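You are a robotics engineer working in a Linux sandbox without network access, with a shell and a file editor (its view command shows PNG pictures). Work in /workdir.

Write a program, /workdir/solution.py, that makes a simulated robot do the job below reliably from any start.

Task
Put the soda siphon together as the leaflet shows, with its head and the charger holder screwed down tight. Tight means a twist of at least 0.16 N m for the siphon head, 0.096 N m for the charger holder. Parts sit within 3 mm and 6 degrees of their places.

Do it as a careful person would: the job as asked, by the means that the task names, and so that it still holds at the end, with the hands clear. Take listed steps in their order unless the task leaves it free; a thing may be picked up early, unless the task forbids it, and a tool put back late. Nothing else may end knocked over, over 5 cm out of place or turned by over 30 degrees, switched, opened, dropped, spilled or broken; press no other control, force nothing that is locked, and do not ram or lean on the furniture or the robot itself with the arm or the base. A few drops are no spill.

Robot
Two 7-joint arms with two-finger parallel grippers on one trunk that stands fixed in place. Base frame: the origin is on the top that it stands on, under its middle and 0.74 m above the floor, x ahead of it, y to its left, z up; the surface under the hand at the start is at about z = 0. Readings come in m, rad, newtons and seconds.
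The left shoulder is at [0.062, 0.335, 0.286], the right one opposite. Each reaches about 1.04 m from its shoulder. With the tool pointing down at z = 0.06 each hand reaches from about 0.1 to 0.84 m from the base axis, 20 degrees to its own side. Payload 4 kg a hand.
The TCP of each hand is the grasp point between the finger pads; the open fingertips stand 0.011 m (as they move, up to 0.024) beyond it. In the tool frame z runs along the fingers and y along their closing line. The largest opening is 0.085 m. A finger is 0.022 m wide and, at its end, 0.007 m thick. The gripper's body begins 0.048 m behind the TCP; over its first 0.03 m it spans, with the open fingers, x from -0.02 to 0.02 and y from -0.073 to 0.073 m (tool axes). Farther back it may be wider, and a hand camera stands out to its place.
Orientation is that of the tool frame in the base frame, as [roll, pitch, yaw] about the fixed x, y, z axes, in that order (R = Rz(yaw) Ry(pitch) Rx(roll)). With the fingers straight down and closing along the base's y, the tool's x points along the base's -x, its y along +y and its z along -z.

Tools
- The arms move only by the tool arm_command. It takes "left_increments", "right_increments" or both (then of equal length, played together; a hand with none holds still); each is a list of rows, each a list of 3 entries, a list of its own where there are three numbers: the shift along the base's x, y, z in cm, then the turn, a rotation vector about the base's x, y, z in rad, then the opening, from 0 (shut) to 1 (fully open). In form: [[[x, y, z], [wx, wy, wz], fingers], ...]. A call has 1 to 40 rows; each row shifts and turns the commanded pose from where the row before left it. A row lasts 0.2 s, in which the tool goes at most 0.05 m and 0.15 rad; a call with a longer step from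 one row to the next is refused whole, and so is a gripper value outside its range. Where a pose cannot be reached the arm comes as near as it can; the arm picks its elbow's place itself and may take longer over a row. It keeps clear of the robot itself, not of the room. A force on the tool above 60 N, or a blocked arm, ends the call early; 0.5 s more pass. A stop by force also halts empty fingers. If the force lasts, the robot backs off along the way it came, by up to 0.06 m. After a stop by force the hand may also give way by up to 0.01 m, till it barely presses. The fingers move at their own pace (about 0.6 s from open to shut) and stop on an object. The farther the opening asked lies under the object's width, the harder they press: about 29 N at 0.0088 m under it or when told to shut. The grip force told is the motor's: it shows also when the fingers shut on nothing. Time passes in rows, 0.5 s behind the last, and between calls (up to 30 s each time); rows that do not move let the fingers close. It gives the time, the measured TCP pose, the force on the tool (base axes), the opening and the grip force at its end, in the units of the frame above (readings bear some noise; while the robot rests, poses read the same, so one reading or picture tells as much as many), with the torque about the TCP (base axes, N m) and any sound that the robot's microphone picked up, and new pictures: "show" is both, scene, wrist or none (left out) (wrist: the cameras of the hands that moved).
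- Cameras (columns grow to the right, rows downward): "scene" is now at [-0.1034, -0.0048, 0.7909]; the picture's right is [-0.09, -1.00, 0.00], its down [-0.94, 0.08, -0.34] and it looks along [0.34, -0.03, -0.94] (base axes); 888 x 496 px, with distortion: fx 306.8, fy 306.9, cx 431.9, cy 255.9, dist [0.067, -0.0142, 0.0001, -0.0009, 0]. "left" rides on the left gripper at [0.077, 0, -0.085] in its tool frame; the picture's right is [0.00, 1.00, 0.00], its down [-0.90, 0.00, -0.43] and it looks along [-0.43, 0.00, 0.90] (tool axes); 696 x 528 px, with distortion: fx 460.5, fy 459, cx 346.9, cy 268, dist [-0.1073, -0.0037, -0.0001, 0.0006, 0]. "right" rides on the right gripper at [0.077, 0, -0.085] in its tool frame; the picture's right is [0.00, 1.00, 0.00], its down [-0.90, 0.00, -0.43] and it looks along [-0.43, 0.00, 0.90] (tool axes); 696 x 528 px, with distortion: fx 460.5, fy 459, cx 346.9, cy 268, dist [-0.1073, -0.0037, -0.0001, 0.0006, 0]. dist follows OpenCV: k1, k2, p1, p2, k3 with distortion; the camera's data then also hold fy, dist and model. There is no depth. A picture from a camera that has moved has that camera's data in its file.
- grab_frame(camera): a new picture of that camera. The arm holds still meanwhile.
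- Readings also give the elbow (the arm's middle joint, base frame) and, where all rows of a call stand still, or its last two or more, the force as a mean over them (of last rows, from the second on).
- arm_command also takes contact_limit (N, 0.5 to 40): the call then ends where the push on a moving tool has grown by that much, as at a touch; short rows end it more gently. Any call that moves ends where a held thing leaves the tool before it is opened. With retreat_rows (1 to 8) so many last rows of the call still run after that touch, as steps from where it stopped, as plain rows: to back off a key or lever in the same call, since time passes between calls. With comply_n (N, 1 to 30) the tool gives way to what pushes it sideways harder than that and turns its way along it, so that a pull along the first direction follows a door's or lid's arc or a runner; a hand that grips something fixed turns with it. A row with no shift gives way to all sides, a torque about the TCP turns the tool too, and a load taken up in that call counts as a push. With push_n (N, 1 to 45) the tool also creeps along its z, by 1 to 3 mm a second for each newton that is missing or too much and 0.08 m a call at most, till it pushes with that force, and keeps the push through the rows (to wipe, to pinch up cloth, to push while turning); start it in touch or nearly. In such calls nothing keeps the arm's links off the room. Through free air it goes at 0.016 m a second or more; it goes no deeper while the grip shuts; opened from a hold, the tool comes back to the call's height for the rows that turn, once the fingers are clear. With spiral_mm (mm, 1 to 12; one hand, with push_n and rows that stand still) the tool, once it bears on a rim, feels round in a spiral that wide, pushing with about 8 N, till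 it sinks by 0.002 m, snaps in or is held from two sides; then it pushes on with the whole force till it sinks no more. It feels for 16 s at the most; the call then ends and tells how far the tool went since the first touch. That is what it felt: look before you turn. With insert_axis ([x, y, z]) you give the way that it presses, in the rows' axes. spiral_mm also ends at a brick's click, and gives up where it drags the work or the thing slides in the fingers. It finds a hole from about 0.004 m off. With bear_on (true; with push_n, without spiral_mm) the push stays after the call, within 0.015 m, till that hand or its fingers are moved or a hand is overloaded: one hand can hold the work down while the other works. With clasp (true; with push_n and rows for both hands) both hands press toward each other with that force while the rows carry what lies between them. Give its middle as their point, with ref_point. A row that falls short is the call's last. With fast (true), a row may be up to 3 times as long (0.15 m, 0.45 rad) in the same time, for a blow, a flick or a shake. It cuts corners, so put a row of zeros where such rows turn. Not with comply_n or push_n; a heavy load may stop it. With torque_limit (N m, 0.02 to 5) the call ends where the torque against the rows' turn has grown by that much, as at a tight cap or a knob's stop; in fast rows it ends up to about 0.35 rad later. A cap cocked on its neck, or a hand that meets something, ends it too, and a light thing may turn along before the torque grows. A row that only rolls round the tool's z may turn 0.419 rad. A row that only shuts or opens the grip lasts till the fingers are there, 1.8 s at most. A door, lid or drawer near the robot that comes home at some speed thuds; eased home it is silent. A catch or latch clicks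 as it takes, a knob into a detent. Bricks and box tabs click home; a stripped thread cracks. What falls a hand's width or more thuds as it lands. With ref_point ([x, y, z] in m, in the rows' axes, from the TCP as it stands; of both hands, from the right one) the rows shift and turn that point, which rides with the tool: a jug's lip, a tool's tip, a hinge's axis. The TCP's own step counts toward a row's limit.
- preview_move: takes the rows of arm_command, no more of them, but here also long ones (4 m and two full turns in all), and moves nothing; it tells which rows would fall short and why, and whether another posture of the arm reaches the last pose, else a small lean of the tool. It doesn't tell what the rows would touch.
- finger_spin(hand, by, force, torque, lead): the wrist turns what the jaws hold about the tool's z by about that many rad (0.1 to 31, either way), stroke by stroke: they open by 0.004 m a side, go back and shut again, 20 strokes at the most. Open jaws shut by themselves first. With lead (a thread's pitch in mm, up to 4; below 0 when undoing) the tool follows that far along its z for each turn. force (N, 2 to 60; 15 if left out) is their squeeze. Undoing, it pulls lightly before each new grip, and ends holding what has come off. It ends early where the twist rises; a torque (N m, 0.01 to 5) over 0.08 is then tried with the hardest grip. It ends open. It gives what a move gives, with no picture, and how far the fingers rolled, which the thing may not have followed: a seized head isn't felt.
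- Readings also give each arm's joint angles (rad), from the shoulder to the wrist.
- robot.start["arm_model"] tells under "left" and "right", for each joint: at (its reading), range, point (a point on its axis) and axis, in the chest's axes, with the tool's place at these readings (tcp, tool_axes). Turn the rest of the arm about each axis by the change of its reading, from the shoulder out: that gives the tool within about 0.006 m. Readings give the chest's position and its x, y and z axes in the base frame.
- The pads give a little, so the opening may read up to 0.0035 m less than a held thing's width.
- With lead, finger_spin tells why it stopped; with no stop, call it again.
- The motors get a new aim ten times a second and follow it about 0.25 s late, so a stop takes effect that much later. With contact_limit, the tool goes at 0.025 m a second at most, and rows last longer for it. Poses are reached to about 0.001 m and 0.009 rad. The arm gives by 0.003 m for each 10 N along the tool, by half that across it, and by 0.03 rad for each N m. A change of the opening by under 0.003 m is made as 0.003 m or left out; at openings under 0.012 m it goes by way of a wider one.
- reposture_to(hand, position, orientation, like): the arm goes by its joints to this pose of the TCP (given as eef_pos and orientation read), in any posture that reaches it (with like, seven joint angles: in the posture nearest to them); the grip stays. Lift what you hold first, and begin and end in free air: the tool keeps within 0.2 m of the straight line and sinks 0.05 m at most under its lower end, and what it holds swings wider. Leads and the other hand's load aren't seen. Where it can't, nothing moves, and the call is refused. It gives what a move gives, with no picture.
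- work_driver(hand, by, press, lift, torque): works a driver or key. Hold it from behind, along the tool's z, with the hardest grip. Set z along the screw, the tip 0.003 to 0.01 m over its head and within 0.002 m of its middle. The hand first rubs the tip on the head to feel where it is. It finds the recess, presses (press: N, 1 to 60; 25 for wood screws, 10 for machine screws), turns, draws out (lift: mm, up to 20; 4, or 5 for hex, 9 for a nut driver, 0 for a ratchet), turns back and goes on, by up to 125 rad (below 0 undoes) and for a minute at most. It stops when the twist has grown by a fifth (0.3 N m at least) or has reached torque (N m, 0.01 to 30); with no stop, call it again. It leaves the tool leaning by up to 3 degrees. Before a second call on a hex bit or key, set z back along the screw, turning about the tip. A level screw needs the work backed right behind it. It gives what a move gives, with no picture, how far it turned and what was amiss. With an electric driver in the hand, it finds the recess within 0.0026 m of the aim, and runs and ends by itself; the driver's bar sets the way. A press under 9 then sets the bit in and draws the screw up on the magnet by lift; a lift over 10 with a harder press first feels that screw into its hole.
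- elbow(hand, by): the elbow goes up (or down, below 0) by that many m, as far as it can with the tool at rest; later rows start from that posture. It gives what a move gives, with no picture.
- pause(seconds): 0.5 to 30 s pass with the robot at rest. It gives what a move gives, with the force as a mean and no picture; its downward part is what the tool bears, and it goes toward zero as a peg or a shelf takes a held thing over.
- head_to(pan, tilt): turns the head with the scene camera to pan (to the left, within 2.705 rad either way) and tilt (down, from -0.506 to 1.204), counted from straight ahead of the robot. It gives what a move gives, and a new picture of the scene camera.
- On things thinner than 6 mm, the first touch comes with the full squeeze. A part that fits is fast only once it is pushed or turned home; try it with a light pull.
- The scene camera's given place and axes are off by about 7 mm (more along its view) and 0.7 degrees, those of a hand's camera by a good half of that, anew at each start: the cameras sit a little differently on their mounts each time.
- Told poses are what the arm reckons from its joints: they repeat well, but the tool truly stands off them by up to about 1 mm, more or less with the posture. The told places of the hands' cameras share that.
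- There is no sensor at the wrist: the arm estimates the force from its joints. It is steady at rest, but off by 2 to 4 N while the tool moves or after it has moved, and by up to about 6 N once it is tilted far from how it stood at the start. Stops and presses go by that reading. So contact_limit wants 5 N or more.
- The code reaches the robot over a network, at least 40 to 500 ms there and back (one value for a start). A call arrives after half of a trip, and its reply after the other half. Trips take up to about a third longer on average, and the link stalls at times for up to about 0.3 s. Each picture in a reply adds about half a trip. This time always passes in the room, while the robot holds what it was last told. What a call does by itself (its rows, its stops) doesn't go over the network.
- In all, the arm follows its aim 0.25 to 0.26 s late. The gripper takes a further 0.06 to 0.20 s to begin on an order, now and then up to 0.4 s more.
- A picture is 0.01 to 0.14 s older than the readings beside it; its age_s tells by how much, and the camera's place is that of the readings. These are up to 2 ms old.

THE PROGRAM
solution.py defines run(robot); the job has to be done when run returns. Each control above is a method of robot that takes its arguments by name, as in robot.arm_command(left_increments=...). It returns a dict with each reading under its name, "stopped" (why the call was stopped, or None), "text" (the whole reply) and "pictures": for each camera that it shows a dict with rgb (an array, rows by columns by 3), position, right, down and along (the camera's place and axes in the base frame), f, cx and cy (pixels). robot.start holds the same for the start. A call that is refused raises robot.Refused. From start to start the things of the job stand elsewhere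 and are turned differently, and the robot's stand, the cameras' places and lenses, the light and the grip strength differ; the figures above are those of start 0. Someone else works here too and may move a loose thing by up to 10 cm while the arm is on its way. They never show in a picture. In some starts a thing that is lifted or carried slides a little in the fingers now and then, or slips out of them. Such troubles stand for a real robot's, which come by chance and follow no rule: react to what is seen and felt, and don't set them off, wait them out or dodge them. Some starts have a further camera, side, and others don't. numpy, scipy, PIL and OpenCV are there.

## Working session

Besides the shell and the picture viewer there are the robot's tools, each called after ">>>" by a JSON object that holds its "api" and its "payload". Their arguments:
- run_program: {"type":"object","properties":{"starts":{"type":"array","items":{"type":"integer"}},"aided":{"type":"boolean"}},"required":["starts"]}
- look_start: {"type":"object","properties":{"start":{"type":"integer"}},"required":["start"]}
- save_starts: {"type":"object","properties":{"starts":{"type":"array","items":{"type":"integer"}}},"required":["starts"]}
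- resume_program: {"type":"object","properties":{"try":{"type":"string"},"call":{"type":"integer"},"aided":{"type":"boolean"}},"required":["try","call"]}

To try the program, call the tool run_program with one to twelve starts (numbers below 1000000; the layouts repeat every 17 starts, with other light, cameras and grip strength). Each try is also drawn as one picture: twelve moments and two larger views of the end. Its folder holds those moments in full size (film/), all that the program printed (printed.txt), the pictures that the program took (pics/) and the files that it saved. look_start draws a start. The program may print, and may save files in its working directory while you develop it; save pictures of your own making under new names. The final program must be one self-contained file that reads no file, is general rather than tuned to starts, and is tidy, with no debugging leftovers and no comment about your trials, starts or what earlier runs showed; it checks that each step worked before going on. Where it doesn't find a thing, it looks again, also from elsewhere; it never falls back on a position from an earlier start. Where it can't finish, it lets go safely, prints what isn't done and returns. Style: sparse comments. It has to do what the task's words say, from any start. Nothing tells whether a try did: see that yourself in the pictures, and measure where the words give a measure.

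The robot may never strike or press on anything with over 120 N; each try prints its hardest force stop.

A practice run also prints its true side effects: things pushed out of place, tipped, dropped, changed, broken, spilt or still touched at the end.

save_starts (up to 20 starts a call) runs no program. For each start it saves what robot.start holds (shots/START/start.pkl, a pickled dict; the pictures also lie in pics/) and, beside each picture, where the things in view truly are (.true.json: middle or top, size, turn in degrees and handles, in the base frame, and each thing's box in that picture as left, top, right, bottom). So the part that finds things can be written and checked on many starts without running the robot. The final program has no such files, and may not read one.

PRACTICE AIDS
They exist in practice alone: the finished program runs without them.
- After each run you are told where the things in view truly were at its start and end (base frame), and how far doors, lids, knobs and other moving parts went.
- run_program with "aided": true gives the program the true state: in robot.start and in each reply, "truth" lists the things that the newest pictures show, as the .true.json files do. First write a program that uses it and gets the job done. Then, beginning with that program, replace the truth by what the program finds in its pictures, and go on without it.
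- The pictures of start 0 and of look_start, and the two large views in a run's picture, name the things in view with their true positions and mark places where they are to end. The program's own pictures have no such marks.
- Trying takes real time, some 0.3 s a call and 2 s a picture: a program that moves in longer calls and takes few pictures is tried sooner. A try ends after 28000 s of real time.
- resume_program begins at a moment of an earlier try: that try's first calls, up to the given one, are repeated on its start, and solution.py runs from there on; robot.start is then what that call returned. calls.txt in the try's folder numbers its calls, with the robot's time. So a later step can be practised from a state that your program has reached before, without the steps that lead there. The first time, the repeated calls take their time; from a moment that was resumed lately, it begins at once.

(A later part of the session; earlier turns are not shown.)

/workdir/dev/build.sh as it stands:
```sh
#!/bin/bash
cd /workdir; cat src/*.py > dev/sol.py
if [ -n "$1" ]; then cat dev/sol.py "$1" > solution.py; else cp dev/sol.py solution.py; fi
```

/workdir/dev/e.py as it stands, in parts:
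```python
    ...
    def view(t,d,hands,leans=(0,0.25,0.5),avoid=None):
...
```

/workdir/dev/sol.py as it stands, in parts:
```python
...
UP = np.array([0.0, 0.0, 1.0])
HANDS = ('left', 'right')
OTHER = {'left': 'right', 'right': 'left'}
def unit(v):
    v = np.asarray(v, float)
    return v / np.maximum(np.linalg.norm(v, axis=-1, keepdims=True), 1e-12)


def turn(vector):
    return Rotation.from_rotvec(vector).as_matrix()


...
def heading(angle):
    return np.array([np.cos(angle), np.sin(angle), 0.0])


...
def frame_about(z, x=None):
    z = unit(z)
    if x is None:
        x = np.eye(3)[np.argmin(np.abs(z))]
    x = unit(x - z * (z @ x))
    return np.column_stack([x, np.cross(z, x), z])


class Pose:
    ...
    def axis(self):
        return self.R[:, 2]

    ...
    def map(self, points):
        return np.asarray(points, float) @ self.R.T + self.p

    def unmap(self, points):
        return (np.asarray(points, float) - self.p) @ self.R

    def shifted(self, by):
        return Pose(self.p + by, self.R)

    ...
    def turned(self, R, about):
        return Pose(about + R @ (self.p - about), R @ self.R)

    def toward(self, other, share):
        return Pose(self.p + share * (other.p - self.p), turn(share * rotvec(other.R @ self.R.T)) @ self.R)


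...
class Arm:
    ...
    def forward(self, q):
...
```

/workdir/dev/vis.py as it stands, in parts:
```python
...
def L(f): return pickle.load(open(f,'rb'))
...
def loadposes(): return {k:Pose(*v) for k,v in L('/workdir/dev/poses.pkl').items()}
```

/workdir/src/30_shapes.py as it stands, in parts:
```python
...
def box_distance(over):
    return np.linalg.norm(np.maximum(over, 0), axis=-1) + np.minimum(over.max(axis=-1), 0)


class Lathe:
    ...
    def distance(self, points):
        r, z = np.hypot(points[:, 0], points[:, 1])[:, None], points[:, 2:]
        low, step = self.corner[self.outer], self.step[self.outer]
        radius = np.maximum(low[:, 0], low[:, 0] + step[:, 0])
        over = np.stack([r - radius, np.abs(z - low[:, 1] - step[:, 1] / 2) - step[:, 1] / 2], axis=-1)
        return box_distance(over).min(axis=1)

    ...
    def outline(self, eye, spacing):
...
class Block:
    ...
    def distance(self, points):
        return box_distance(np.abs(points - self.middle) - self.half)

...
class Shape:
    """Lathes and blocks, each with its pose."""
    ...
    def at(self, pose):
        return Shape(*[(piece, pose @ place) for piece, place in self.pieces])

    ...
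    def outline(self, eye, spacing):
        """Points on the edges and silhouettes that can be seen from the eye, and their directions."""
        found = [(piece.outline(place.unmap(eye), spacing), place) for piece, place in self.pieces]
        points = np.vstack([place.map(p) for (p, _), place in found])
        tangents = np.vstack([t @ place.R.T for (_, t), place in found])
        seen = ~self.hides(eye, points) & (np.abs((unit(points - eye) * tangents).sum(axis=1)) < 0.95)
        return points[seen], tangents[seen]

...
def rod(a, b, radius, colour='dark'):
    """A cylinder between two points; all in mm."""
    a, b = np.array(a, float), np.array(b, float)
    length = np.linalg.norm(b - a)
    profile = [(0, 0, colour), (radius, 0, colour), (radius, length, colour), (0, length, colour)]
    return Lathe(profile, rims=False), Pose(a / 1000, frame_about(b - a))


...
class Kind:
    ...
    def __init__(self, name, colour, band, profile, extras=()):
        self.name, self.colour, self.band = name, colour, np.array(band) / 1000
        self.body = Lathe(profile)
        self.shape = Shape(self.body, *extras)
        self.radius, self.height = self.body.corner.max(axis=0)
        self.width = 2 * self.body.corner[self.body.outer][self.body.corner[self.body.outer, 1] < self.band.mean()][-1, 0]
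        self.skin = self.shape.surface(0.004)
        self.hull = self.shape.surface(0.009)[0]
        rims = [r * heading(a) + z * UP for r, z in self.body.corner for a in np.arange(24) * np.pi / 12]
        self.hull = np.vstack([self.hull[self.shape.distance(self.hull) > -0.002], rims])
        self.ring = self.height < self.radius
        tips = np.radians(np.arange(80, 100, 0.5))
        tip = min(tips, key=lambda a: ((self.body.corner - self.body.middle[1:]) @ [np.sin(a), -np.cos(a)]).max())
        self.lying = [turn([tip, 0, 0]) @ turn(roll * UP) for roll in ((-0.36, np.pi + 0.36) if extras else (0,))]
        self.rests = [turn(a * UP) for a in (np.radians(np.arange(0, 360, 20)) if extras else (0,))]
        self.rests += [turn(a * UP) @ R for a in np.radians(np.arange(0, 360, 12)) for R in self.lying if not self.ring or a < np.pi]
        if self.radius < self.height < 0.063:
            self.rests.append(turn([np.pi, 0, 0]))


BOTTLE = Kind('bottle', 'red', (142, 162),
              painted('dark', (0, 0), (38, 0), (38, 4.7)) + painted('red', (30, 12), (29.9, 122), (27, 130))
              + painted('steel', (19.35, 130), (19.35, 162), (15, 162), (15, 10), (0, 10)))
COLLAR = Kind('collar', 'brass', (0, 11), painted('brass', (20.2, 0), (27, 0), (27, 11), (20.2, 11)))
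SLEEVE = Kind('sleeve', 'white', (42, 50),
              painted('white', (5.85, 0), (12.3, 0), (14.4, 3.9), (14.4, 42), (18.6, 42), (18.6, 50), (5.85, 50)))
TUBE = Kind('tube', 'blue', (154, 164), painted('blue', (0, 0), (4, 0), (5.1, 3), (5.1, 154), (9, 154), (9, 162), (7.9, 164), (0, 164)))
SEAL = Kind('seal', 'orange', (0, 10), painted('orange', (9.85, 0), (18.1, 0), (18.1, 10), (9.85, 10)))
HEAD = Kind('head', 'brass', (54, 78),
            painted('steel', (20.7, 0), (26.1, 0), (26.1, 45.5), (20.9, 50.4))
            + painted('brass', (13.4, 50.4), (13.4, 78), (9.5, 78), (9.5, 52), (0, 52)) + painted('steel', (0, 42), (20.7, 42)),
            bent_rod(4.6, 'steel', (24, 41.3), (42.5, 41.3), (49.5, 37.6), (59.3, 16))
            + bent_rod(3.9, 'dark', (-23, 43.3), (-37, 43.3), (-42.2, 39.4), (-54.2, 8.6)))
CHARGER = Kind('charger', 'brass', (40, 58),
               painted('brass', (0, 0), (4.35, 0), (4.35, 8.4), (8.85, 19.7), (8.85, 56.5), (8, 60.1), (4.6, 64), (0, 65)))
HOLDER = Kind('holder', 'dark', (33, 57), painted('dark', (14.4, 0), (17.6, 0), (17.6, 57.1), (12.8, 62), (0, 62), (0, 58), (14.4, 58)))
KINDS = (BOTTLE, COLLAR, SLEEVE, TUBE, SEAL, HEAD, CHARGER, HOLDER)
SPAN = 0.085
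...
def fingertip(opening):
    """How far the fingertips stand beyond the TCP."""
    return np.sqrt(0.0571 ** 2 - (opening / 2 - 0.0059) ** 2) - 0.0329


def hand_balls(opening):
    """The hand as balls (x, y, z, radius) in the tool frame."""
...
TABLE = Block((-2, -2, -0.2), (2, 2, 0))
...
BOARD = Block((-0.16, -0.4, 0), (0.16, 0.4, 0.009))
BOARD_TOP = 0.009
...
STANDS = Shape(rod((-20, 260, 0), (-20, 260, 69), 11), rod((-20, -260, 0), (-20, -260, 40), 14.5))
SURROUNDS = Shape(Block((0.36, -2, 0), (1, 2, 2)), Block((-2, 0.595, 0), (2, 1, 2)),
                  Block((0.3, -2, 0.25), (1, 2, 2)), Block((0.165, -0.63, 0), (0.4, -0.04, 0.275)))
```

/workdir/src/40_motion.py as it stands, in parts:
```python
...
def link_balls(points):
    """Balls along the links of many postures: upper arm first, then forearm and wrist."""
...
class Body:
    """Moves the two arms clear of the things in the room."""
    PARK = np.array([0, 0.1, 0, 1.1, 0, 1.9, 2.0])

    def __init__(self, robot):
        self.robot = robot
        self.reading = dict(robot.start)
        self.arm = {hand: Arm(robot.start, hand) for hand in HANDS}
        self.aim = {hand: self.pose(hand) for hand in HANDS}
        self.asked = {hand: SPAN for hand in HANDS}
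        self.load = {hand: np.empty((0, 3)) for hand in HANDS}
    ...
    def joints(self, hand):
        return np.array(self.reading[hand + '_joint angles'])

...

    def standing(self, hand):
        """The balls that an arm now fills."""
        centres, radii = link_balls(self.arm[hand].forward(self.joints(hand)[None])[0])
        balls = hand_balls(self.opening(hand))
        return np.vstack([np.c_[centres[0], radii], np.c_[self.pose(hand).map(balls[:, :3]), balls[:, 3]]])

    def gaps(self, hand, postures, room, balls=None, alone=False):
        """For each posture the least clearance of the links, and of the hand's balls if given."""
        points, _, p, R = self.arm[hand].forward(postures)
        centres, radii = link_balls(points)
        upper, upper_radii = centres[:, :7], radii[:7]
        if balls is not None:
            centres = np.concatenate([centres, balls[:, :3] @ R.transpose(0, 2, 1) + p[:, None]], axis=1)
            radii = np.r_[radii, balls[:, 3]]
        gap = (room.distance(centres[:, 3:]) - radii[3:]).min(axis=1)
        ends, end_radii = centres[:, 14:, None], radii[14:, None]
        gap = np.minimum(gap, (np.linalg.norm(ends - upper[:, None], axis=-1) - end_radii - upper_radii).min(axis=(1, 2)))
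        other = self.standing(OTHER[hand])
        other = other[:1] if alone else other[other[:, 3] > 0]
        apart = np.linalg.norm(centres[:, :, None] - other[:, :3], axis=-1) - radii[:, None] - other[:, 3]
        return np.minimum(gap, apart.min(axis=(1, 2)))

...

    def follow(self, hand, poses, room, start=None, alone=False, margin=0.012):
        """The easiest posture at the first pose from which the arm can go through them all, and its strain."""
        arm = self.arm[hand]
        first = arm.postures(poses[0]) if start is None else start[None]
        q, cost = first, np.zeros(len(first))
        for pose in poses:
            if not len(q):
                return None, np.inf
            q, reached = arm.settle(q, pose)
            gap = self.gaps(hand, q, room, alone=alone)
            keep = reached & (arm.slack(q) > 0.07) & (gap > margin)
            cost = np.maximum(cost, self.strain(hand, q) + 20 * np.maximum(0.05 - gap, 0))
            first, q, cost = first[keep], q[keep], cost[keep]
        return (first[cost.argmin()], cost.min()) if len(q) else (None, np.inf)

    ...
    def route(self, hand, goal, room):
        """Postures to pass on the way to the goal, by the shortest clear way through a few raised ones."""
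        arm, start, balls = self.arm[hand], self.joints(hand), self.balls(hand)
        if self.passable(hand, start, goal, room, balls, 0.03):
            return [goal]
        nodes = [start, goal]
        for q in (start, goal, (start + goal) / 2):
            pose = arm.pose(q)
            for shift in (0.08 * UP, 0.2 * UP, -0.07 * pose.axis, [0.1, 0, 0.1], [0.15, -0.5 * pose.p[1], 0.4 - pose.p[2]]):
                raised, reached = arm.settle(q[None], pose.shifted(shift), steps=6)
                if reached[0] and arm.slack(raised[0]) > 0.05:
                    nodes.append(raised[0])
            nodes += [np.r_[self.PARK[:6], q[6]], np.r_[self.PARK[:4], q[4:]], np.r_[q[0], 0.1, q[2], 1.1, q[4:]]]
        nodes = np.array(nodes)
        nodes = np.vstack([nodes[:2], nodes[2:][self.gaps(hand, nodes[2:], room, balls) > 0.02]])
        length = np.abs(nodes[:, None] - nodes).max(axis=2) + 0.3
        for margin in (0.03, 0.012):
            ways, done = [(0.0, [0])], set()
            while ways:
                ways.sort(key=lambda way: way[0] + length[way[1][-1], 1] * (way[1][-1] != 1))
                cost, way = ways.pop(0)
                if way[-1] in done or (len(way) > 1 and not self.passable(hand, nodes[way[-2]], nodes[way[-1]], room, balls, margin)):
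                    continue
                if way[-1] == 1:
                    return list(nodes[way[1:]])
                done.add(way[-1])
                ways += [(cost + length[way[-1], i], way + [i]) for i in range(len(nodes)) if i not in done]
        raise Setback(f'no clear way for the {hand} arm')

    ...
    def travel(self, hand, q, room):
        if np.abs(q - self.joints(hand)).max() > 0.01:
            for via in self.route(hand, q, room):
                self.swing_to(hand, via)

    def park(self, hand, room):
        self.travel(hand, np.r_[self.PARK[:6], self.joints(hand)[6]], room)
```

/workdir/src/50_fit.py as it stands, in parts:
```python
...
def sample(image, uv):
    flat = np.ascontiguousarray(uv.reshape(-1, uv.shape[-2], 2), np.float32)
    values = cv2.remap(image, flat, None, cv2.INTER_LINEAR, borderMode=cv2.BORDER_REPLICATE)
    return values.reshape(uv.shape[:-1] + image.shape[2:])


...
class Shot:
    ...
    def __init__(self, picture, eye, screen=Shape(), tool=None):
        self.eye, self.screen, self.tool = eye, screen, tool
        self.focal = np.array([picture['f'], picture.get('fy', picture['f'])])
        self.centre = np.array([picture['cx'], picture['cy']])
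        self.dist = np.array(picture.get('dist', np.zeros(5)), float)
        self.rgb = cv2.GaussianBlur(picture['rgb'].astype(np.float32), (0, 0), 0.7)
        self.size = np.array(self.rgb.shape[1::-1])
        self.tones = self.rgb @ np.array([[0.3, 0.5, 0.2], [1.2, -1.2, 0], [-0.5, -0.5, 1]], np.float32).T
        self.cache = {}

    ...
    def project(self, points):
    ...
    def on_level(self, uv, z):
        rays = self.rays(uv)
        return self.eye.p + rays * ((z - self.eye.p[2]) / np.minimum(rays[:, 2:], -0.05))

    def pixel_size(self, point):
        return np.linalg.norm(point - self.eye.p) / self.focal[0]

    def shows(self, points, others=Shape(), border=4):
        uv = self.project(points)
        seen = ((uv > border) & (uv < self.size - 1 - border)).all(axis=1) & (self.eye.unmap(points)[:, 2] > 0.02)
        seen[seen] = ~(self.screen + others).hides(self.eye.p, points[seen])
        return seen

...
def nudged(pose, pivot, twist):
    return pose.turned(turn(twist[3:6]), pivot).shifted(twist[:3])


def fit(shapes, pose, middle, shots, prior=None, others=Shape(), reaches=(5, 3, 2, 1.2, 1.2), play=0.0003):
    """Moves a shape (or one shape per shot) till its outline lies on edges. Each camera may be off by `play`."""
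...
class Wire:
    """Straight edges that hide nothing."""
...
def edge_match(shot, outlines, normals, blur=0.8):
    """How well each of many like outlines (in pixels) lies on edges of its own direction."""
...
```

View /workdir/pics/a.png

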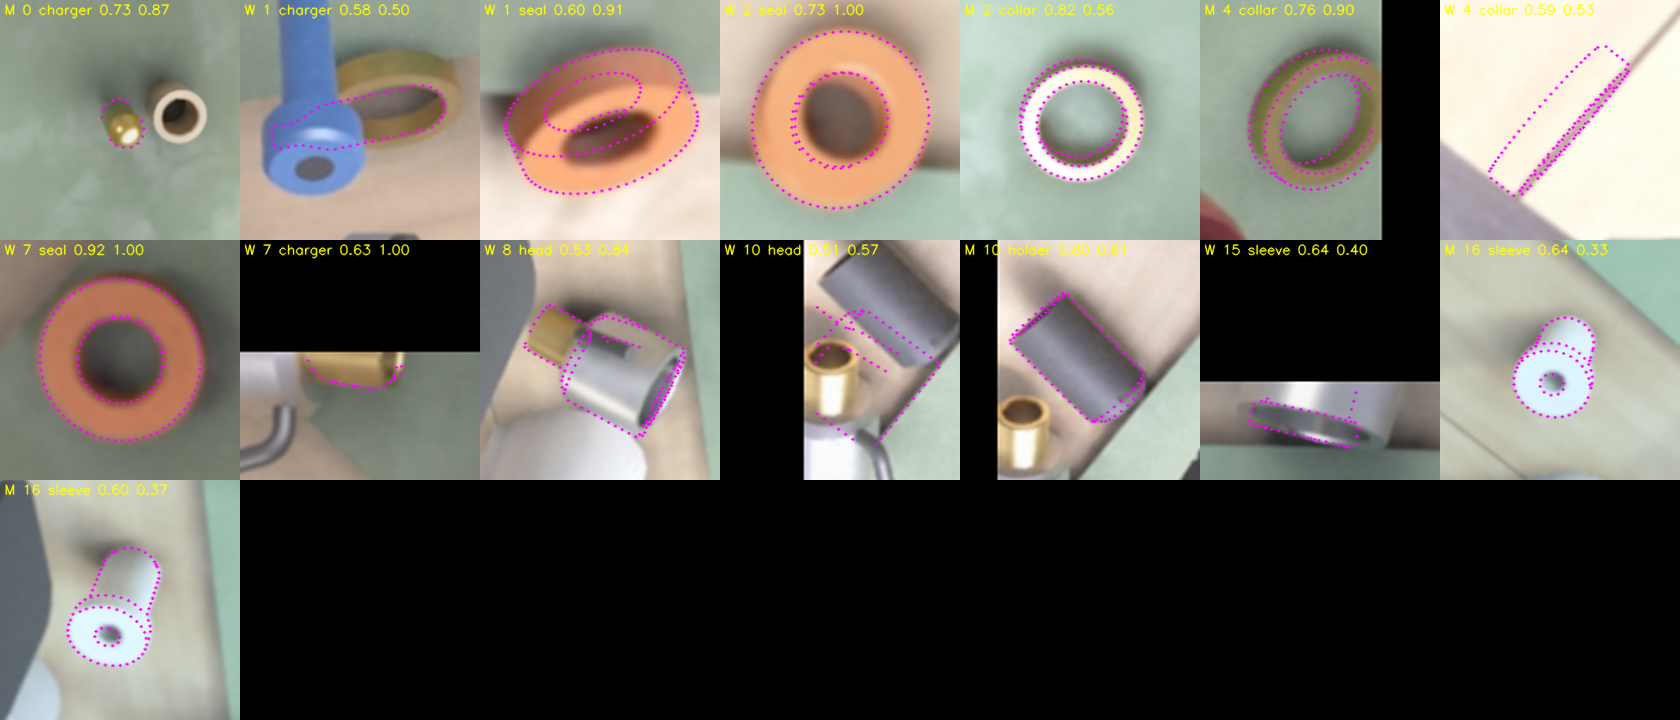

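```bash
cd /workdir && python3 - <<'EOF'
s=open('src/50_fit.py').read()
s=s.replace("""        self.eye, self.screen, self.tool = eye, screen, tool
""","""        self.eye, self.screen, self.tool, self.gains = eye, screen, tool, np.ones(3, np.float32)
""")
s+='''

def slide_search(shot, shape, pose, middle, slides, others, pixels=6, blur=1.8):
    """The shift, of those given, that lays a shape's outline best on edges: its score and the shifted pose."""
    points, uv, normals, share = shot.outline(shape.at(pose), pose.map(middle), others, pixels)
    if share < 0.25 or len(uv) < 8:
        return 0.0, pose
    drift = np.stack([(shot.project(points + 0.005 * axis) - shot.project(points - 0.005 * axis)) / 0.01 for axis in np.eye(3)])
    score = edge_match(shot, uv + np.tensordot(slides, drift, 1), normals, blur)
    return score.max() * share ** 0.3, pose.shifted(slides[score.argmax()])


def lattice(a, b, span, step):
    steps = np.linspace(-span, span, 2 * int(span / step) + 1)
    return (steps[:, None, None] * a + steps[:, None] * b).reshape(-1, 3)
'''
open('src/50_fit.py','w').write(s)
EOF
cat > src/60_find.py <<'EOF'


# ---------------------------------------------------------------- finding things

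# Hue from and to, saturation from and to, brightness from and to.
COLOURS = {
    'red': (-25, 12, 0.32, 2, 0.1, 2), 'orange': (12, 30, 0.4, 2, 0.15, 2), 'brass': (30, 80, 0.33, 2, 0.12, 2),
    'blue': (200, 245, 0.28, 2, 0.15, 2), 'green': (72, 195, 0.06, 0.4, 0.1, 2), 'white': (-99, 399, -1, 0.15, 0.5, 2),
    'steel': (-99, 399, -1, 0.22, 0.15, 2), 'dark': (-99, 399, -1, 0.25, -1, 0.55),
}
BOARD_TINT = np.array([0.86, 1.0, 0.88])
SEARCH_ORDER = (BOTTLE, HEAD, TUBE, SEAL, CHARGER, COLLAR, SLEEVE, HOLDER)
EAST, NORTH = np.eye(3)[:2]


def colour_map(shot, colour):
    if colour not in shot.cache:
        hsv = cv2.cvtColor(shot.rgb * shot.gains / 255, cv2.COLOR_RGB2HSV)
        hsv[..., 0] = (hsv[..., 0] + 60) % 360 - 60
        low, high = np.reshape(COLOURS[colour], (3, 2)).T
        inside = np.clip(np.minimum(hsv - low, high - hsv) / [8, 0.1, 0.2] + 0.5, 0, 1).prod(axis=2)
        glare = shot.rgb[..., 1] > 238
        if colour in ('white', 'steel', 'dark'):
            inside *= 1 - 0.8 * colour_map(shot, 'green') * ~glare
        if colour == 'brass':
            inside = np.maximum(inside, 0.5 * glare)
        shot.cache[colour] = inside.astype(np.float32)
    return shot.cache[colour]


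def colour_match(shot, kind, pose, others=Shape()):
    points, normals, colours = kind.skin
    points = pose.map(points)
    seen = (unit(shot.eye.p - points) * (normals @ pose.R.T)).sum(axis=1) > 0.3
    seen[seen] = shot.shows(points[seen], others + kind.shape.at(pose))
    shares = [sample(colour_map(shot, colour), shot.project(points[seen & (colours == colour)])).mean()
              for colour in set(colours) if (seen & (colours == colour)).sum() > max(5, 0.08 * seen.sum())]
    return float(np.mean(shares)) if shares else 0.0


def standing_out(shot):
    """How much each pixel differs from the surface around it."""
    if 'out' not in shot.cache:
        small = cv2.resize(shot.rgb, None, fx=0.25, fy=0.25, interpolation=cv2.INTER_AREA).astype(np.uint8)
        ground = cv2.resize(cv2.medianBlur(small, 31), tuple(shot.size)).astype(np.float32)
        shot.cache['out'] = np.tanh(np.abs(np.log((shot.rgb + 20) / (ground + 20))).max(axis=2) / 0.3)
    return shot.cache['out']


def find_board(shot):
    """The work board's pose from a picture that shows most of it."""
    green = cv2.morphologyEx((colour_map(shot, 'green') > 0.4).astype(np.uint8), cv2.MORPH_OPEN, np.ones((3, 3), np.uint8))
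    grid = lattice(EAST, NORTH, 0.9, 0.004) + BOARD_TOP * UP
    side = round(np.sqrt(len(grid)))
    vote = (sample(green.astype(np.float32), shot.project(grid).reshape(side, side, 2)) - 0.35) * shot.shows(grid).reshape(side, side)
    score = cv2.blur(vote, tuple(np.round(2 * BOARD.half[[1, 0]] / 0.004).astype(int)))
    return Pose(grid[score.argmax()] * [1, 1, 0], np.eye(3)) if score.max() > 0.15 else None


class Bench:
    """What is known of the work place: the loose parts, and those on the bottle in its frame."""

    def __init__(self, board, frame):
        self.board, self.frame = board, frame
        self.loose, self.mounted = {}, {}

    def pose(self, kind):
        return self.loose[BOTTLE] @ self.mounted[kind] if kind in self.mounted else self.loose[kind]

    def shape(self, kind):
        return sum((part.shape.at(pose) for part, pose in self.mounted.items() if kind is BOTTLE), kind.shape)

    def floor(self):
        return Shape(TABLE, (BOARD, self.board))

    def fixtures(self):
        return self.frame + (SURROUNDS + STANDS).at(self.board)

    def things(self, *without):
        kinds = [*self.loose, *(self.mounted if BOTTLE in self.loose and BOTTLE not in without else ())]
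        return sum((kind.shape.at(self.pose(kind)) for kind in kinds if kind not in without), Shape())

    def clutter(self, *without):
        return self.fixtures() + self.things(*without)

    def room(self, *without):
        return self.floor() + self.clutter(*without)

    def off_board(self, points):
        return box_distance(np.abs(self.board.unmap(points)[..., :2]) - BOARD.half[:2])

    def level(self, points):
        return BOARD_TOP * (self.off_board(points) < 0)

    def on_edge(self, kind, pose):
        off = self.off_board(pose.map(kind.hull))
        return off.min() < 0.003 and off.max() > -0.003

    def fit_board(self, shots, reaches):
        x, y = BOARD.half[:2]
        corners = np.array([(x, y, BOARD_TOP), (-x, y, BOARD_TOP), (-x, -y, BOARD_TOP), (x, -y, BOARD_TOP)])
        rim = Shape(Wire(np.stack([corners, np.roll(corners, 1, axis=0)], axis=1)))
        found = fit(rim, self.board, np.zeros(3), shots, lambda p: np.r_[p.p[2], p.axis[:2]] / 1e-5, self.frame, reaches, 0.001)
        if found.support > 0.15:
            self.board = found.pose

    def white_balance(self, shots):
        points = self.board.map(lattice(0.14 * EAST, 0.38 * NORTH, 1, 0.05) + BOARD_TOP * UP)
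        seen = [(shot, points[shot.shows(points, self.frame)]) for shot in shots]
        rgb = np.vstack([BOARD_TINT] + [sample(shot.rgb, shot.project(part)) for shot, part in seen if len(part)])
        return np.clip(BOARD_TINT / np.median(rgb / np.maximum(rgb[:, 1:2], 1), axis=0), 0.8, 1.25).astype(np.float32)

    def settled(self, kind, pose):
        """The pose that a part sinks to where it lies across the board's edge."""
        for _ in range(3):
            middle, points = pose.map(kind.body.middle), pose.map(kind.hull)
            arm = points - middle
            best = linprog([1, 0, 0], np.c_[-np.ones(len(arm)), -arm[:, 1], arm[:, 0]], points[:, 2] - self.level(points),
                           bounds=[(None, None), (-0.15, 0.15), (-0.15, 0.15)]).x
            pose = nudged(pose, middle, np.r_[0, 0, best, 0])
        return pose

    def resting(self, kind, pose):
        """A prior for the fit: the part touches the table or the board and is inclined as it is now."""
        floor, rise, edge = self.floor(), pose.axis[2], self.on_edge(kind, pose)

        def prior(p):
            points = p.map(kind.hull)
            touch = floor.distance(points[points[:, 2] < 0.03 + points[:, 2].min()], 1.0).min() / 0.0008
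            if abs(rise) < 0.7:
                return np.r_[touch, (p.axis[2] - rise) / (0.25 if edge else 0.05)]
            return np.r_[touch, p.axis[:2] / (0.25 if edge else 0.03 if kind is TUBE else 0.006)]
        return prior

    def refit(self, kind, pose, shots, reaches=(6, 4, 3, 2, 1.2, 1.2)):
        others = self.clutter(kind)
        found = fit(self.shape(kind), pose, kind.body.middle, shots, self.resting(kind, pose), others, reaches, 0.0006)
        found.colour = max(colour_match(shot, kind, found.pose, others) for shot in shots)
        return found

    def resolve(self, kind, pose, shots):
        """Fits a loose part from a rough pose, trying the ways of lying that look alike."""
        middle, starts = pose.map(kind.body.middle), [pose]
        if kind in (HOLDER, SLEEVE, CHARGER) and abs(pose.axis[2]) < 0.7:
            starts.append(pose.turned(turn(np.pi * UP), middle))
        if kind is HEAD:
            starts += [pose.turned(turn(roll * pose.axis), middle) for roll in (-0.35, 0.35, np.pi - 0.7, np.pi, np.pi + 0.7)]
        if self.on_edge(kind, pose):
            starts += [self.settled(kind, start) for start in starts[:2]]
        if kind.ring:
            starts += [Pose(middle - kind.body.middle, np.eye(3)).turned(turn(0.3 * heading(a)), middle) for a in np.arange(4) * np.pi / 2]
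        return max((self.refit(kind, start, shots) for start in starts), key=lambda found: found.merit)

    def track(self, kind, shot, earlier=()):
        """Follows a loose part from its last known pose. Returns how far it has moved, or None if it isn't there."""
        pose = self.loose[kind]
        middle = pose.map(kind.body.middle)
        slides = lattice(EAST, NORTH, 0.008, 2 * shot.pixel_size(middle))
        near = slide_search(shot, self.shape(kind), pose, kind.body.middle, slides, self.clutter(kind))[1]
        found = max((self.resolve(kind, start, [shot]) for start in (pose, near)), key=lambda found: found.merit)
        if not self.credible(kind, found, 0.3):
            return None
        moved = np.linalg.norm(found.pose.map(kind.body.middle) - middle)
        if earlier and moved < 0.005:
            both = self.refit(kind, found.pose, [shot, *earlier], (3, 2, 1.2, 1.2))
            found = both if both.support > found.support - 0.08 else found
        self.loose[kind] = found.pose
        return moved

    def seeds(self, shot, kind):
        """Pixels where the part's colour stands out over the open table."""
        width, height = shot.size
        uv = np.dstack(np.meshgrid(np.arange(4, width, 8), np.arange(4, height, 8))).astype(float)
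        points = shot.on_level(uv.reshape(-1, 2), 0.1 if kind in (BOTTLE, TUBE) else 0.02)
        free = (points[:, 0] > -0.15) & (np.abs(points[:, 1]) < 0.85) & shot.shows(points, self.clutter(kind), border=0)
        mask = cv2.resize(free.reshape(uv.shape[:2]).astype(np.float32), (width, height))
        pixels = np.clip(0.6 * kind.radius * shot.focal[0] / shot.eye.p[2], 2, 30)
        heat = cv2.GaussianBlur(colour_map(shot, kind.colour) * standing_out(shot) * mask, (0, 0), pixels)
        found = []
        while len(found) < 5 and heat.max() > 0.05:
            found.append(np.unravel_index(heat.argmax(), heat.shape)[::-1])
            cv2.circle(heat, tuple(map(int, found[-1])), int(3.5 * pixels), 0, -1)
        return np.array(found, float)

    def guesses(self, shot, kind, seed):
        """Resting poses near a seed, each slid over the table to where its outline fits best."""
        others = self.clutter(kind)
        marked = kind.skin[0][kind.skin[2] == kind.colour].mean(axis=0)
        leaning = [turn(0.17 * heading(a)) for a in np.arange(4) * np.pi / 2 if kind is BOTTLE]
        for R in kind.rests + leaning:
            pose = Pose([0, 0, -(kind.hull @ R.T)[:, 2].min()], R)
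            spot = shot.on_level(seed, pose.map(marked)[2] + BOARD_TOP / 2)[0]
            pose = pose.shifted((spot - pose.map(marked)) * [1, 1, 0])
            middle = pose.map(kind.body.middle)
            slides = lattice(EAST, NORTH, 0.016 + 0.45 * kind.body.bound, 2.5 * shot.pixel_size(middle))
            slides[:, 2] = self.level(middle + slides) - self.level(middle)
            yield slide_search(shot, self.shape(kind), pose.shifted(self.level(middle) * UP), kind.body.middle, slides, others)

    def candidates(self, kind, shot):
        for seed in self.seeds(shot, kind):
            ranked = sorted(self.guesses(shot, kind, seed), key=lambda guess: -guess[0])
            tried = [self.refit(kind, pose, [shot]) for score, pose in ranked[:4] if score > 0.1]
            best = max(tried, key=lambda found: found.merit, default=None)
            if best and best.support > 0.3 and best.colour > 0.3:
                yield best.pose

    def credible(self, kind, found, seen):
        room = self.frame + SURROUNDS.at(self.board) + self.things(kind) + (Shape() if kind in (TUBE, CHARGER) else STANDS.at(self.board))
        clear = room.distance(found.pose.map(kind.hull)).min() > -0.005
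        return clear and found.support > 0.48 and found.colour > 0.4 and found.seen > seen * (0.7 if kind is TUBE else 1)

    def spot(self, kinds, shots, earlier=(), seen=0.7):
        """Searches pictures for parts, and notes those that all the pictures bear out."""
        for kind in sorted(kinds, key=SEARCH_ORDER.index):
            best, tried = None, []
            for pose in (pose for shot in shots for pose in self.candidates(kind, shot)):
                if any(np.linalg.norm(pose.p - place) < 0.002 for place in tried):
                    continue
                tried.append(pose.p)
                found = self.resolve(kind, pose, [*shots, *earlier])
                if self.credible(kind, found, seen) and (best is None or found.merit > best.merit):
                    best = found
                    if best.merit > 0.88:
                        break
            if best:
                self.loose[kind] = best.pose
EOF
cat > src/70_grasp.py <<'EOF'


# ---------------------------------------------------------------- grasps

PAD_HALF = 0.011


class Grasp:
    """The tool's pose on a part: leaning from its axis toward one side, with the fingertips `beyond` past that axis."""

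    def __init__(self, kind, side, lean, beyond, spare, band=None):
        self.kind, self.side, self.lean, self.beyond, self.spare = kind, side, lean, beyond, spare
        low, high = kind.band if band is None else band
        self.width = kind.width_at((low + high) / 2)
        out = heading(side) * np.sign(lean or 1)
        along, across = -np.cos(lean) * UP - np.sin(lean) * heading(side), np.cos(lean) * heading(side) - np.sin(lean) * UP
        inset = 0.0015 + PAD_HALF * abs(np.sin(lean))
        tip = (low + inset if abs(lean) < 1.6 else high - inset) * UP - beyond * out
        self.tool = Pose(tip - fingertip(self.width) * along, frame_about(along, across))
        line = self.tool.unmap(np.linspace(low, high, 25)[:, None] * UP)
        self.contact = (high - low) * np.mean((np.abs(line[:, 0]) < PAD_HALF - 0.001) & (line[:, 2] < fingertip(self.width) - 0.001))

    @property
    def opening(self):
        return min(SPAN, self.width + self.spare)

    @property
    def placeable(self):
        return -0.5 < self.lean < 1.6

    def way(self, pose):
        """The tool's poses on the way in: overhead, near, and on the part."""
        on = pose @ self.tool
        near = on.along(-0.05)
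        return [near.shifted(0.07 * UP), near, on]


def grasps(kind, pose, leans=(0, 12, 25, 35, 45, 60, 75, 90, 110, 135, 155, 180)):
    """Grasps that come from above, with the fingers closing about level."""
    upward = np.arctan2(*pose.R[2, 1::-1]) if abs(pose.axis[2]) < 0.99 else 0.0
    for side in upward + np.radians(np.arange(0, 360, 15)):
        for lean in np.radians(sorted({*leans, *(-a for a in leans if a < 180)})):
            along = pose.R @ (np.cos(lean) * UP + np.sin(lean) * heading(side))
            if along[2] > 0.5 and abs(pose.R[2] @ heading(side + np.pi / 2)) < 0.55:
                for beyond in {0.0, *(round(b * abs(np.sin(lean)), 4) for b in (0.005, 0.011))}:
                    yield from (Grasp(kind, side, lean, beyond, spare) for spare in (0.02, 0.009))


def clearance(shape, tools, balls):
    points = np.array([tool.map(balls[:, :3]) for tool in tools])
    return shape.distance(points, 0.07) - balls[:, 3]


def ranked_grasps(bench, kind, options, pose):
    """Those of the grasps that the hand has room for, with their costs, the best first."""
    options = [grasp for grasp in options if grasp.contact > 0.0035]
    floor, clutter, own = bench.floor(), bench.clutter(kind), bench.shape(kind).at(pose)
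    ranked = []
    for spare in {grasp.spare for grasp in options}:
        group = [grasp for grasp in options if grasp.spare == spare]
        ways = [grasp.way(pose) for grasp in group]
        shut, wide = hand_balls(group[0].width + 0.003), hand_balls(group[0].opening)
        slack = np.where(wide[:, 3] > 0, 0.004, 0.0)
        passing = [[way[2].toward(way[1], share) for way in ways] for share in (0, 0.3, 0.6, 1)]
        passing += [[way[1].toward(way[0], share) for way in ways] for share in (0.5, 1)]
        ground = np.minimum(clearance(floor, passing[0], shut) - slack, clearance(floor, passing[0], wide) - slack).min(axis=1)
        around = np.min([(clearance(clutter, tools, wide) - slack).min(axis=1) for tools in passing], axis=0)
        itself = np.min([clearance(own, passing[0], shut).min(axis=1)] + [clearance(own, tools, wide).min(axis=1) for tools in passing], axis=0)
        for grasp, way, under, beside, on in zip(group, ways, ground, around, itself):
            if under > 0.0005 and beside > 0.002 and on > 0.0005:
                cost = (0.7 * abs(grasp.lean) + 6 * (not grasp.placeable) + 1.2 * abs(way[2].R[2, 1]) + 60 * max(0.014 - beside, 0)
                        + 0.3 * (spare < 0.015) + max(1 - grasp.contact / min(0.018, 0.7 * np.ptp(kind.band)), 0)
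                        + 3 * max(0.72 + way[2].axis[2], 0))
                ranked.append((cost, grasp))
    return sorted(ranked, key=lambda entry: entry[0])
EOF
python3 - <<'EOF'
s=open('/workdir/src/30_shapes.py').read()
s=s.replace("        self.width = 2 * self.body.corner[self.body.outer][self.body.corner[self.body.outer, 1] < self.band.mean()][-1, 0]\n","")
s=s.replace("""            self.rests.append(turn([np.pi, 0, 0]))
""","""            self.rests.append(turn([np.pi, 0, 0]))

    def width_at(self, height):
        outside = self.body.corner[self.body.outer]
        return 2 * outside[outside[:, 1] < height][-1, 0]
""")
open('/workdir/src/30_shapes.py','w').write(s)
s=open('/workdir/src/40_motion.py').read()
s=s.replace('''    def standing(self, hand):
        """The balls that an arm now fills."""
        centres, radii = link_balls(self.arm[hand].forward(self.joints(hand)[None])[0])
        balls = hand_balls(self.opening(hand))
        return np.vstack([np.c_[centres[0], radii], np.c_[self.pose(hand).map(balls[:, :3]), balls[:, 3]]])

    def gaps(self, hand, postures, room, balls=None, alone=False):
        """For each posture the least clearance of the links, and of the hand's balls if given."""
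''','''    def parked(self, hand):
        return np.r_[self.PARK, self.joints(hand)[6]]

    def standing(self, hand, q):
        """The balls that an arm fills in a posture."""
        centres, radii = link_balls(self.arm[hand].forward(q[None])[0])
        balls = hand_balls(self.opening(hand))
        return np.vstack([np.c_[centres[0], radii], np.c_[self.arm[hand].pose(q).map(balls[:, :3]), balls[:, 3]]])

    def screen(self, hand):
        """An arm as a shape that blocks the view."""
        points = 1000 * np.vstack([self.arm[hand].forward(self.joints(hand)[None])[0][0, [1, 3, 5]], self.pose(hand).along(-0.05).p])
        return Shape(*[rod(a, b, radius) for a, b, radius in zip(points, points[1:], (50, 46, 40))])

    def gaps(self, hand, postures, room, balls=None, other=None):
        """For each posture the least clearance of the links, and of the hand's balls if given."""
''')
s=s.replace('''        other = self.standing(OTHER[hand])
        other = other[:1] if alone else other[other[:, 3] > 0]
''','''        other = self.standing(OTHER[hand], self.joints(OTHER[hand]) if other is None else other)
        other = other[other[:, 3] > 0]
''')
s=s.replace("def follow(self, hand, poses, room, start=None, alone=False, margin=0.012):","def follow(self, hand, poses, room, start=None, other=None, margin=0.012):")
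s=s.replace("gap = self.gaps(hand, q, room, alone=alone)","gap = self.gaps(hand, q, room, other=other)")
s=s.replace("PARK = np.array([0, 0.1, 0, 1.1, 0, 1.9, 2.0])","PARK = np.array([0, 0.1, 0, 1.1, 0, 1.9])")
s=s.replace("np.r_[self.PARK[:6], q[6]]","np.r_[self.PARK, q[6]]").replace("self.travel(hand, np.r_[self.PARK[:6], self.joints(hand)[6]], room)","self.travel(hand, self.parked(hand), room)")
open('/workdir/src/40_motion.py','w').write(s)
EOF
dev/build.sh; cd dev; cat > t_grasp.py <<'EOF'
from vis import *
P=loadposes(); BP=L('boards.pkl')
class R: pass
for s in range(17):
    r=R(); r.start=L(f'../shots/{s}/start.pkl'); b=Body(r); B=Bench(Pose(*BP[s]),b.frame)
    for k in KINDS:
        if (s,k.name) in P:
            p=P[s,k.name]; B.loose[k]=p.shifted(-UP*B.floor().distance(p.map(k.hull),1).min())
    row=[]
    for k in list(B.loose):
        t0=time.time(); p=B.loose[k]; G=ranked_grasps(B,k,list(grasps(k,p)),p); best=(np.inf,)
        t1=time.time(); n=0
        for c,g in G:
            if c+0.3>best[0]: break
            for h in HANDS:
                q,st=b.follow(h,g.way(p),B.room(),other=b.parked(OTHER[h])); n+=1
                if c+st<best[0]: best=(c+st,h,g,c)
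        row.append(f'{k.name[:4]} '+(f'{best[1][0]} {np.degrees(best[2].lean):.0f} c{best[3]:.1f}+{best[0]-best[3]:.1f}' if len(best)>1 else f'NONE({len(G)})')+f' {t1-t0:.1f}/{time.time()-t1:.1f}s')
        if k is not BOTTLE: del B.loose[k]
    print(s,' | '.join(row),flush=True)
EOF
export OMP_NUM_THREADS=1 OPENBLAS_NUM_THREADS=1; time python3 t_grasp.py
```

```text
0 bott r 0 c0.0+0.5 1.1/3.8s | coll r 0 c0.0+1.1 1.0/4.0s | slee r 90 c1.4+1.4 0.2/0.3s | tube l 0 c0.0+0.9 0.6/3.0s | seal r 25 c0.6+1.3 0.6/2.5s | head r 60 c0.7+0.9 0.4/0.6s | char r -25 c0.3+0.7 1.0/9.9s | hold r 75 c1.4+1.1 0.3/0.2s
1 bott r 0 c0.0+0.5 1.1/3.7s | coll r -12 c0.4+1.2 0.9/5.3s | slee r 0 c0.3+1.3 0.4/1.8s | tube l 0 c0.0+0.6 0.7/0.7s | seal r 35 c1.2+1.4 0.8/0.7s | head l 75 c0.9+1.7 0.4/1.8s | char r 12 c0.1+1.0 1.1/7.6s | hold r 60 c0.7+1.1 0.3/0.5s
2 bott l 12 c0.1+0.7 1.1/9.4s | coll l 0 c0.0+0.8 0.9/4.0s | slee l -12 c0.5+1.0 0.4/4.4s | tube l 0 c0.0+0.4 0.7/0.6s | seal r 0 c0.0+1.7 0.7/4.5s | head r 90 c2.1+1.1 0.4/0.3s | char r -12 c0.1+0.7 1.1/6.6s | hold NONE(0) 0.0/0.0s
3 bott r 0 c0.0+0.3 1.1/0.5s | coll r 0 c0.0+0.9 0.9/3.7s | slee r 12 c0.5+1.0 0.4/2.6s | tube l 0 c0.0+0.9 0.6/3.0s | seal r 0 c0.0+0.9 0.7/3.5s | head r 90 c1.5+0.8 0.4/0.1s | char r 25 c0.3+0.9 1.0/10.5s | hold l 75 c0.9+1.2 0.3/0.6s
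4 bott r 0 c0.0+0.4 1.1/0.6s | coll r 0 c0.0+0.9 1.1/2.2s | slee r 0 c0.0+0.9 0.4/2.1s | tube l 0 c0.0+0.5 0.7/0.4s | seal r 0 c0.0+0.9 0.7/2.2s | head l 90 c1.1+1.1 0.3/0.3s | char r 0 c0.0+0.6 1.0/5.3s | hold r 60 c1.4+1.0 0.3/0.7s
5 bott r 25 c0.3+0.8 1.1/9.2s | coll l 0 c0.0+0.8 0.8/4.5s | slee l 0 c0.0+1.0 0.5/2.3s | tube l 0 c0.0+0.4 0.7/0.6s | seal r 0 c0.0+1.2 0.6/9.3s | head l 90 c1.1+1.5 0.4/1.0s | char r 0 c0.0+0.8 1.1/3.4s | hold r 75 c0.9+0.9 0.3/0.4s
6 bott r 0 c0.0+0.5 1.2/4.1s | coll l 0 c0.0+1.1 0.9/4.6s | slee l 0 c0.0+0.8 0.4/3.3s | tube l 0 c0.0+0.6 0.7/0.7s | seal r -25 c0.7+1.1 0.8/1.0s | head l 75 c0.9+1.4 0.4/2.0s | char r 0 c0.0+0.9 1.1/5.3s | hold l 75 c1.2+2.3 0.3/0.3s
7 bott r 0 c0.0+0.5 1.2/1.4s | coll l -25 c0.6+1.0 1.0/5.9s | slee r 0 c0.0+0.9 0.5/1.3s | tube l 0 c0.0+0.7 0.7/3.1s | seal r 0 c0.0+1.3 0.7/6.6s | head r 60 c1.0+0.9 0.4/1.1s | char r 0 c0.0+0.7 1.1/4.0s | hold l 60 c1.0+1.5 0.3/0.4s
8 bott r 0 c0.0+0.6 1.3/5.2s | coll r -25 c0.6+0.8 1.0/2.0s | slee r 0 c0.0+0.6 0.5/1.0s | tube l 0 c0.0+0.6 0.7/1.2s | seal l 45 c0.8+1.6 0.8/0.3s | head l 75 c0.9+2.0 0.3/0.4s | char r 0 c0.0+0.8 1.1/6.4s | hold r 60 c0.7+1.1 0.3/1.2s
9 bott r 0 c0.0+0.3 1.2/0.1s | coll r 0 c0.0+0.9 0.9/4.3s | slee r 90 c1.1+1.2 0.2/0.3s | tube l -12 c0.4+0.5 0.7/2.5s | seal l -25 c0.6+0.9 0.6/4.8s | head r 60 c1.0+0.9 0.4/0.6s | char r 25 c0.3+0.8 1.1/12.0s | hold r 90 c1.4+0.8 0.3/0.1s
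10 bott r 0 c0.0+0.4 1.1/0.6s | coll r 0 c0.0+1.1 1.0/5.3s | slee l -12 c0.5+0.9 0.4/3.4s | tube l 0 c0.0+0.6 0.7/0.8s | seal r 0 c0.0+0.8 0.7/0.9s | head l 75 c1.0+1.3 0.3/0.8s | char r -12 c0.1+0.9 1.1/9.7s | hold r 60 c0.7+1.0 0.3/0.8s
11 bott r 0 c0.0+0.7 1.2/7.1s | coll l 45 c0.6+1.6 0.8/5.0s | slee l -12 c0.5+0.8 0.5/2.4s | tube l 0 c0.0+0.6 0.6/0.3s | seal r 0 c0.0+1.2 0.7/8.5s | head l 75 c1.2+1.8 0.3/0.7s | char l 0 c0.0+0.8 1.0/10.5s | hold l 90 c1.4+1.9 0.3/0.3s
12 bott l 12 c0.1+0.8 1.1/8.0s | coll r 12 c0.3+1.0 0.8/4.2s | slee r 12 c0.5+1.0 0.4/1.5s | tube l 0 c0.0+0.9 0.6/2.8s | seal l -25 c0.6+1.3 0.6/4.4s | head r 90 c1.1+0.9 0.3/0.3s | char r 12 c0.2+0.8 1.0/7.2s | hold l 90 c1.4+1.8 0.3/0.2s
13 coll r 12 c0.3+1.5 0.9/3.3s | slee l 45 c0.7+1.1 0.4/1.8s | tube l 0 c0.0+0.6 0.6/1.1s | seal l 0 c0.0+0.8 0.6/4.2s | head l 90 c2.7+1.4 0.3/0.2s | char r -12 c0.2+0.9 1.0/7.8s | hold r 45 c0.6+1.3 0.2/0.5s
14 bott l 0 c0.0+0.7 1.0/4.0s | coll l 0 c0.0+0.9 0.9/5.1s | slee l 0 c0.6+0.9 0.4/1.1s | tube l 0 c0.0+0.3 0.6/0.3s | seal r 0 c0.0+1.7 0.5/7.5s | head l 90 c1.6+1.3 0.3/0.3s | char r -12 c0.2+1.0 1.0/11.5s
15 bott r -12 c0.2+0.4 1.0/3.7s | coll r 0 c0.0+0.9 0.9/4.2s | slee r 0 c0.0+0.9 0.4/2.7s | tube l 0 c0.0+0.6 0.6/0.5s | seal r 12 c0.4+1.3 0.6/6.5s | head l 90 c1.6+1.7 0.3/0.3s | char r -12 c0.1+0.8 1.0/6.1s | hold l 90 c1.1+1.5 0.3/0.1s
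16 bott r 0 c0.0+0.6 1.1/4.1s | coll l 35 c0.6+1.1 1.0/4.5s | slee r 0 c0.0+0.7 0.4/0.8s | tube l 0 c0.0+0.7 0.6/2.8s | seal r 0 c0.0+1.3 0.7/2.7s | head l 90 c1.1+1.5 0.3/0.8s | char r 25 c0.3+0.8 1.0/10.3s | hold r 60 c0.7+0.8 0.3/0.4s
real	8m29.545s
user	8m25.562s
sys	0m1.386s
```

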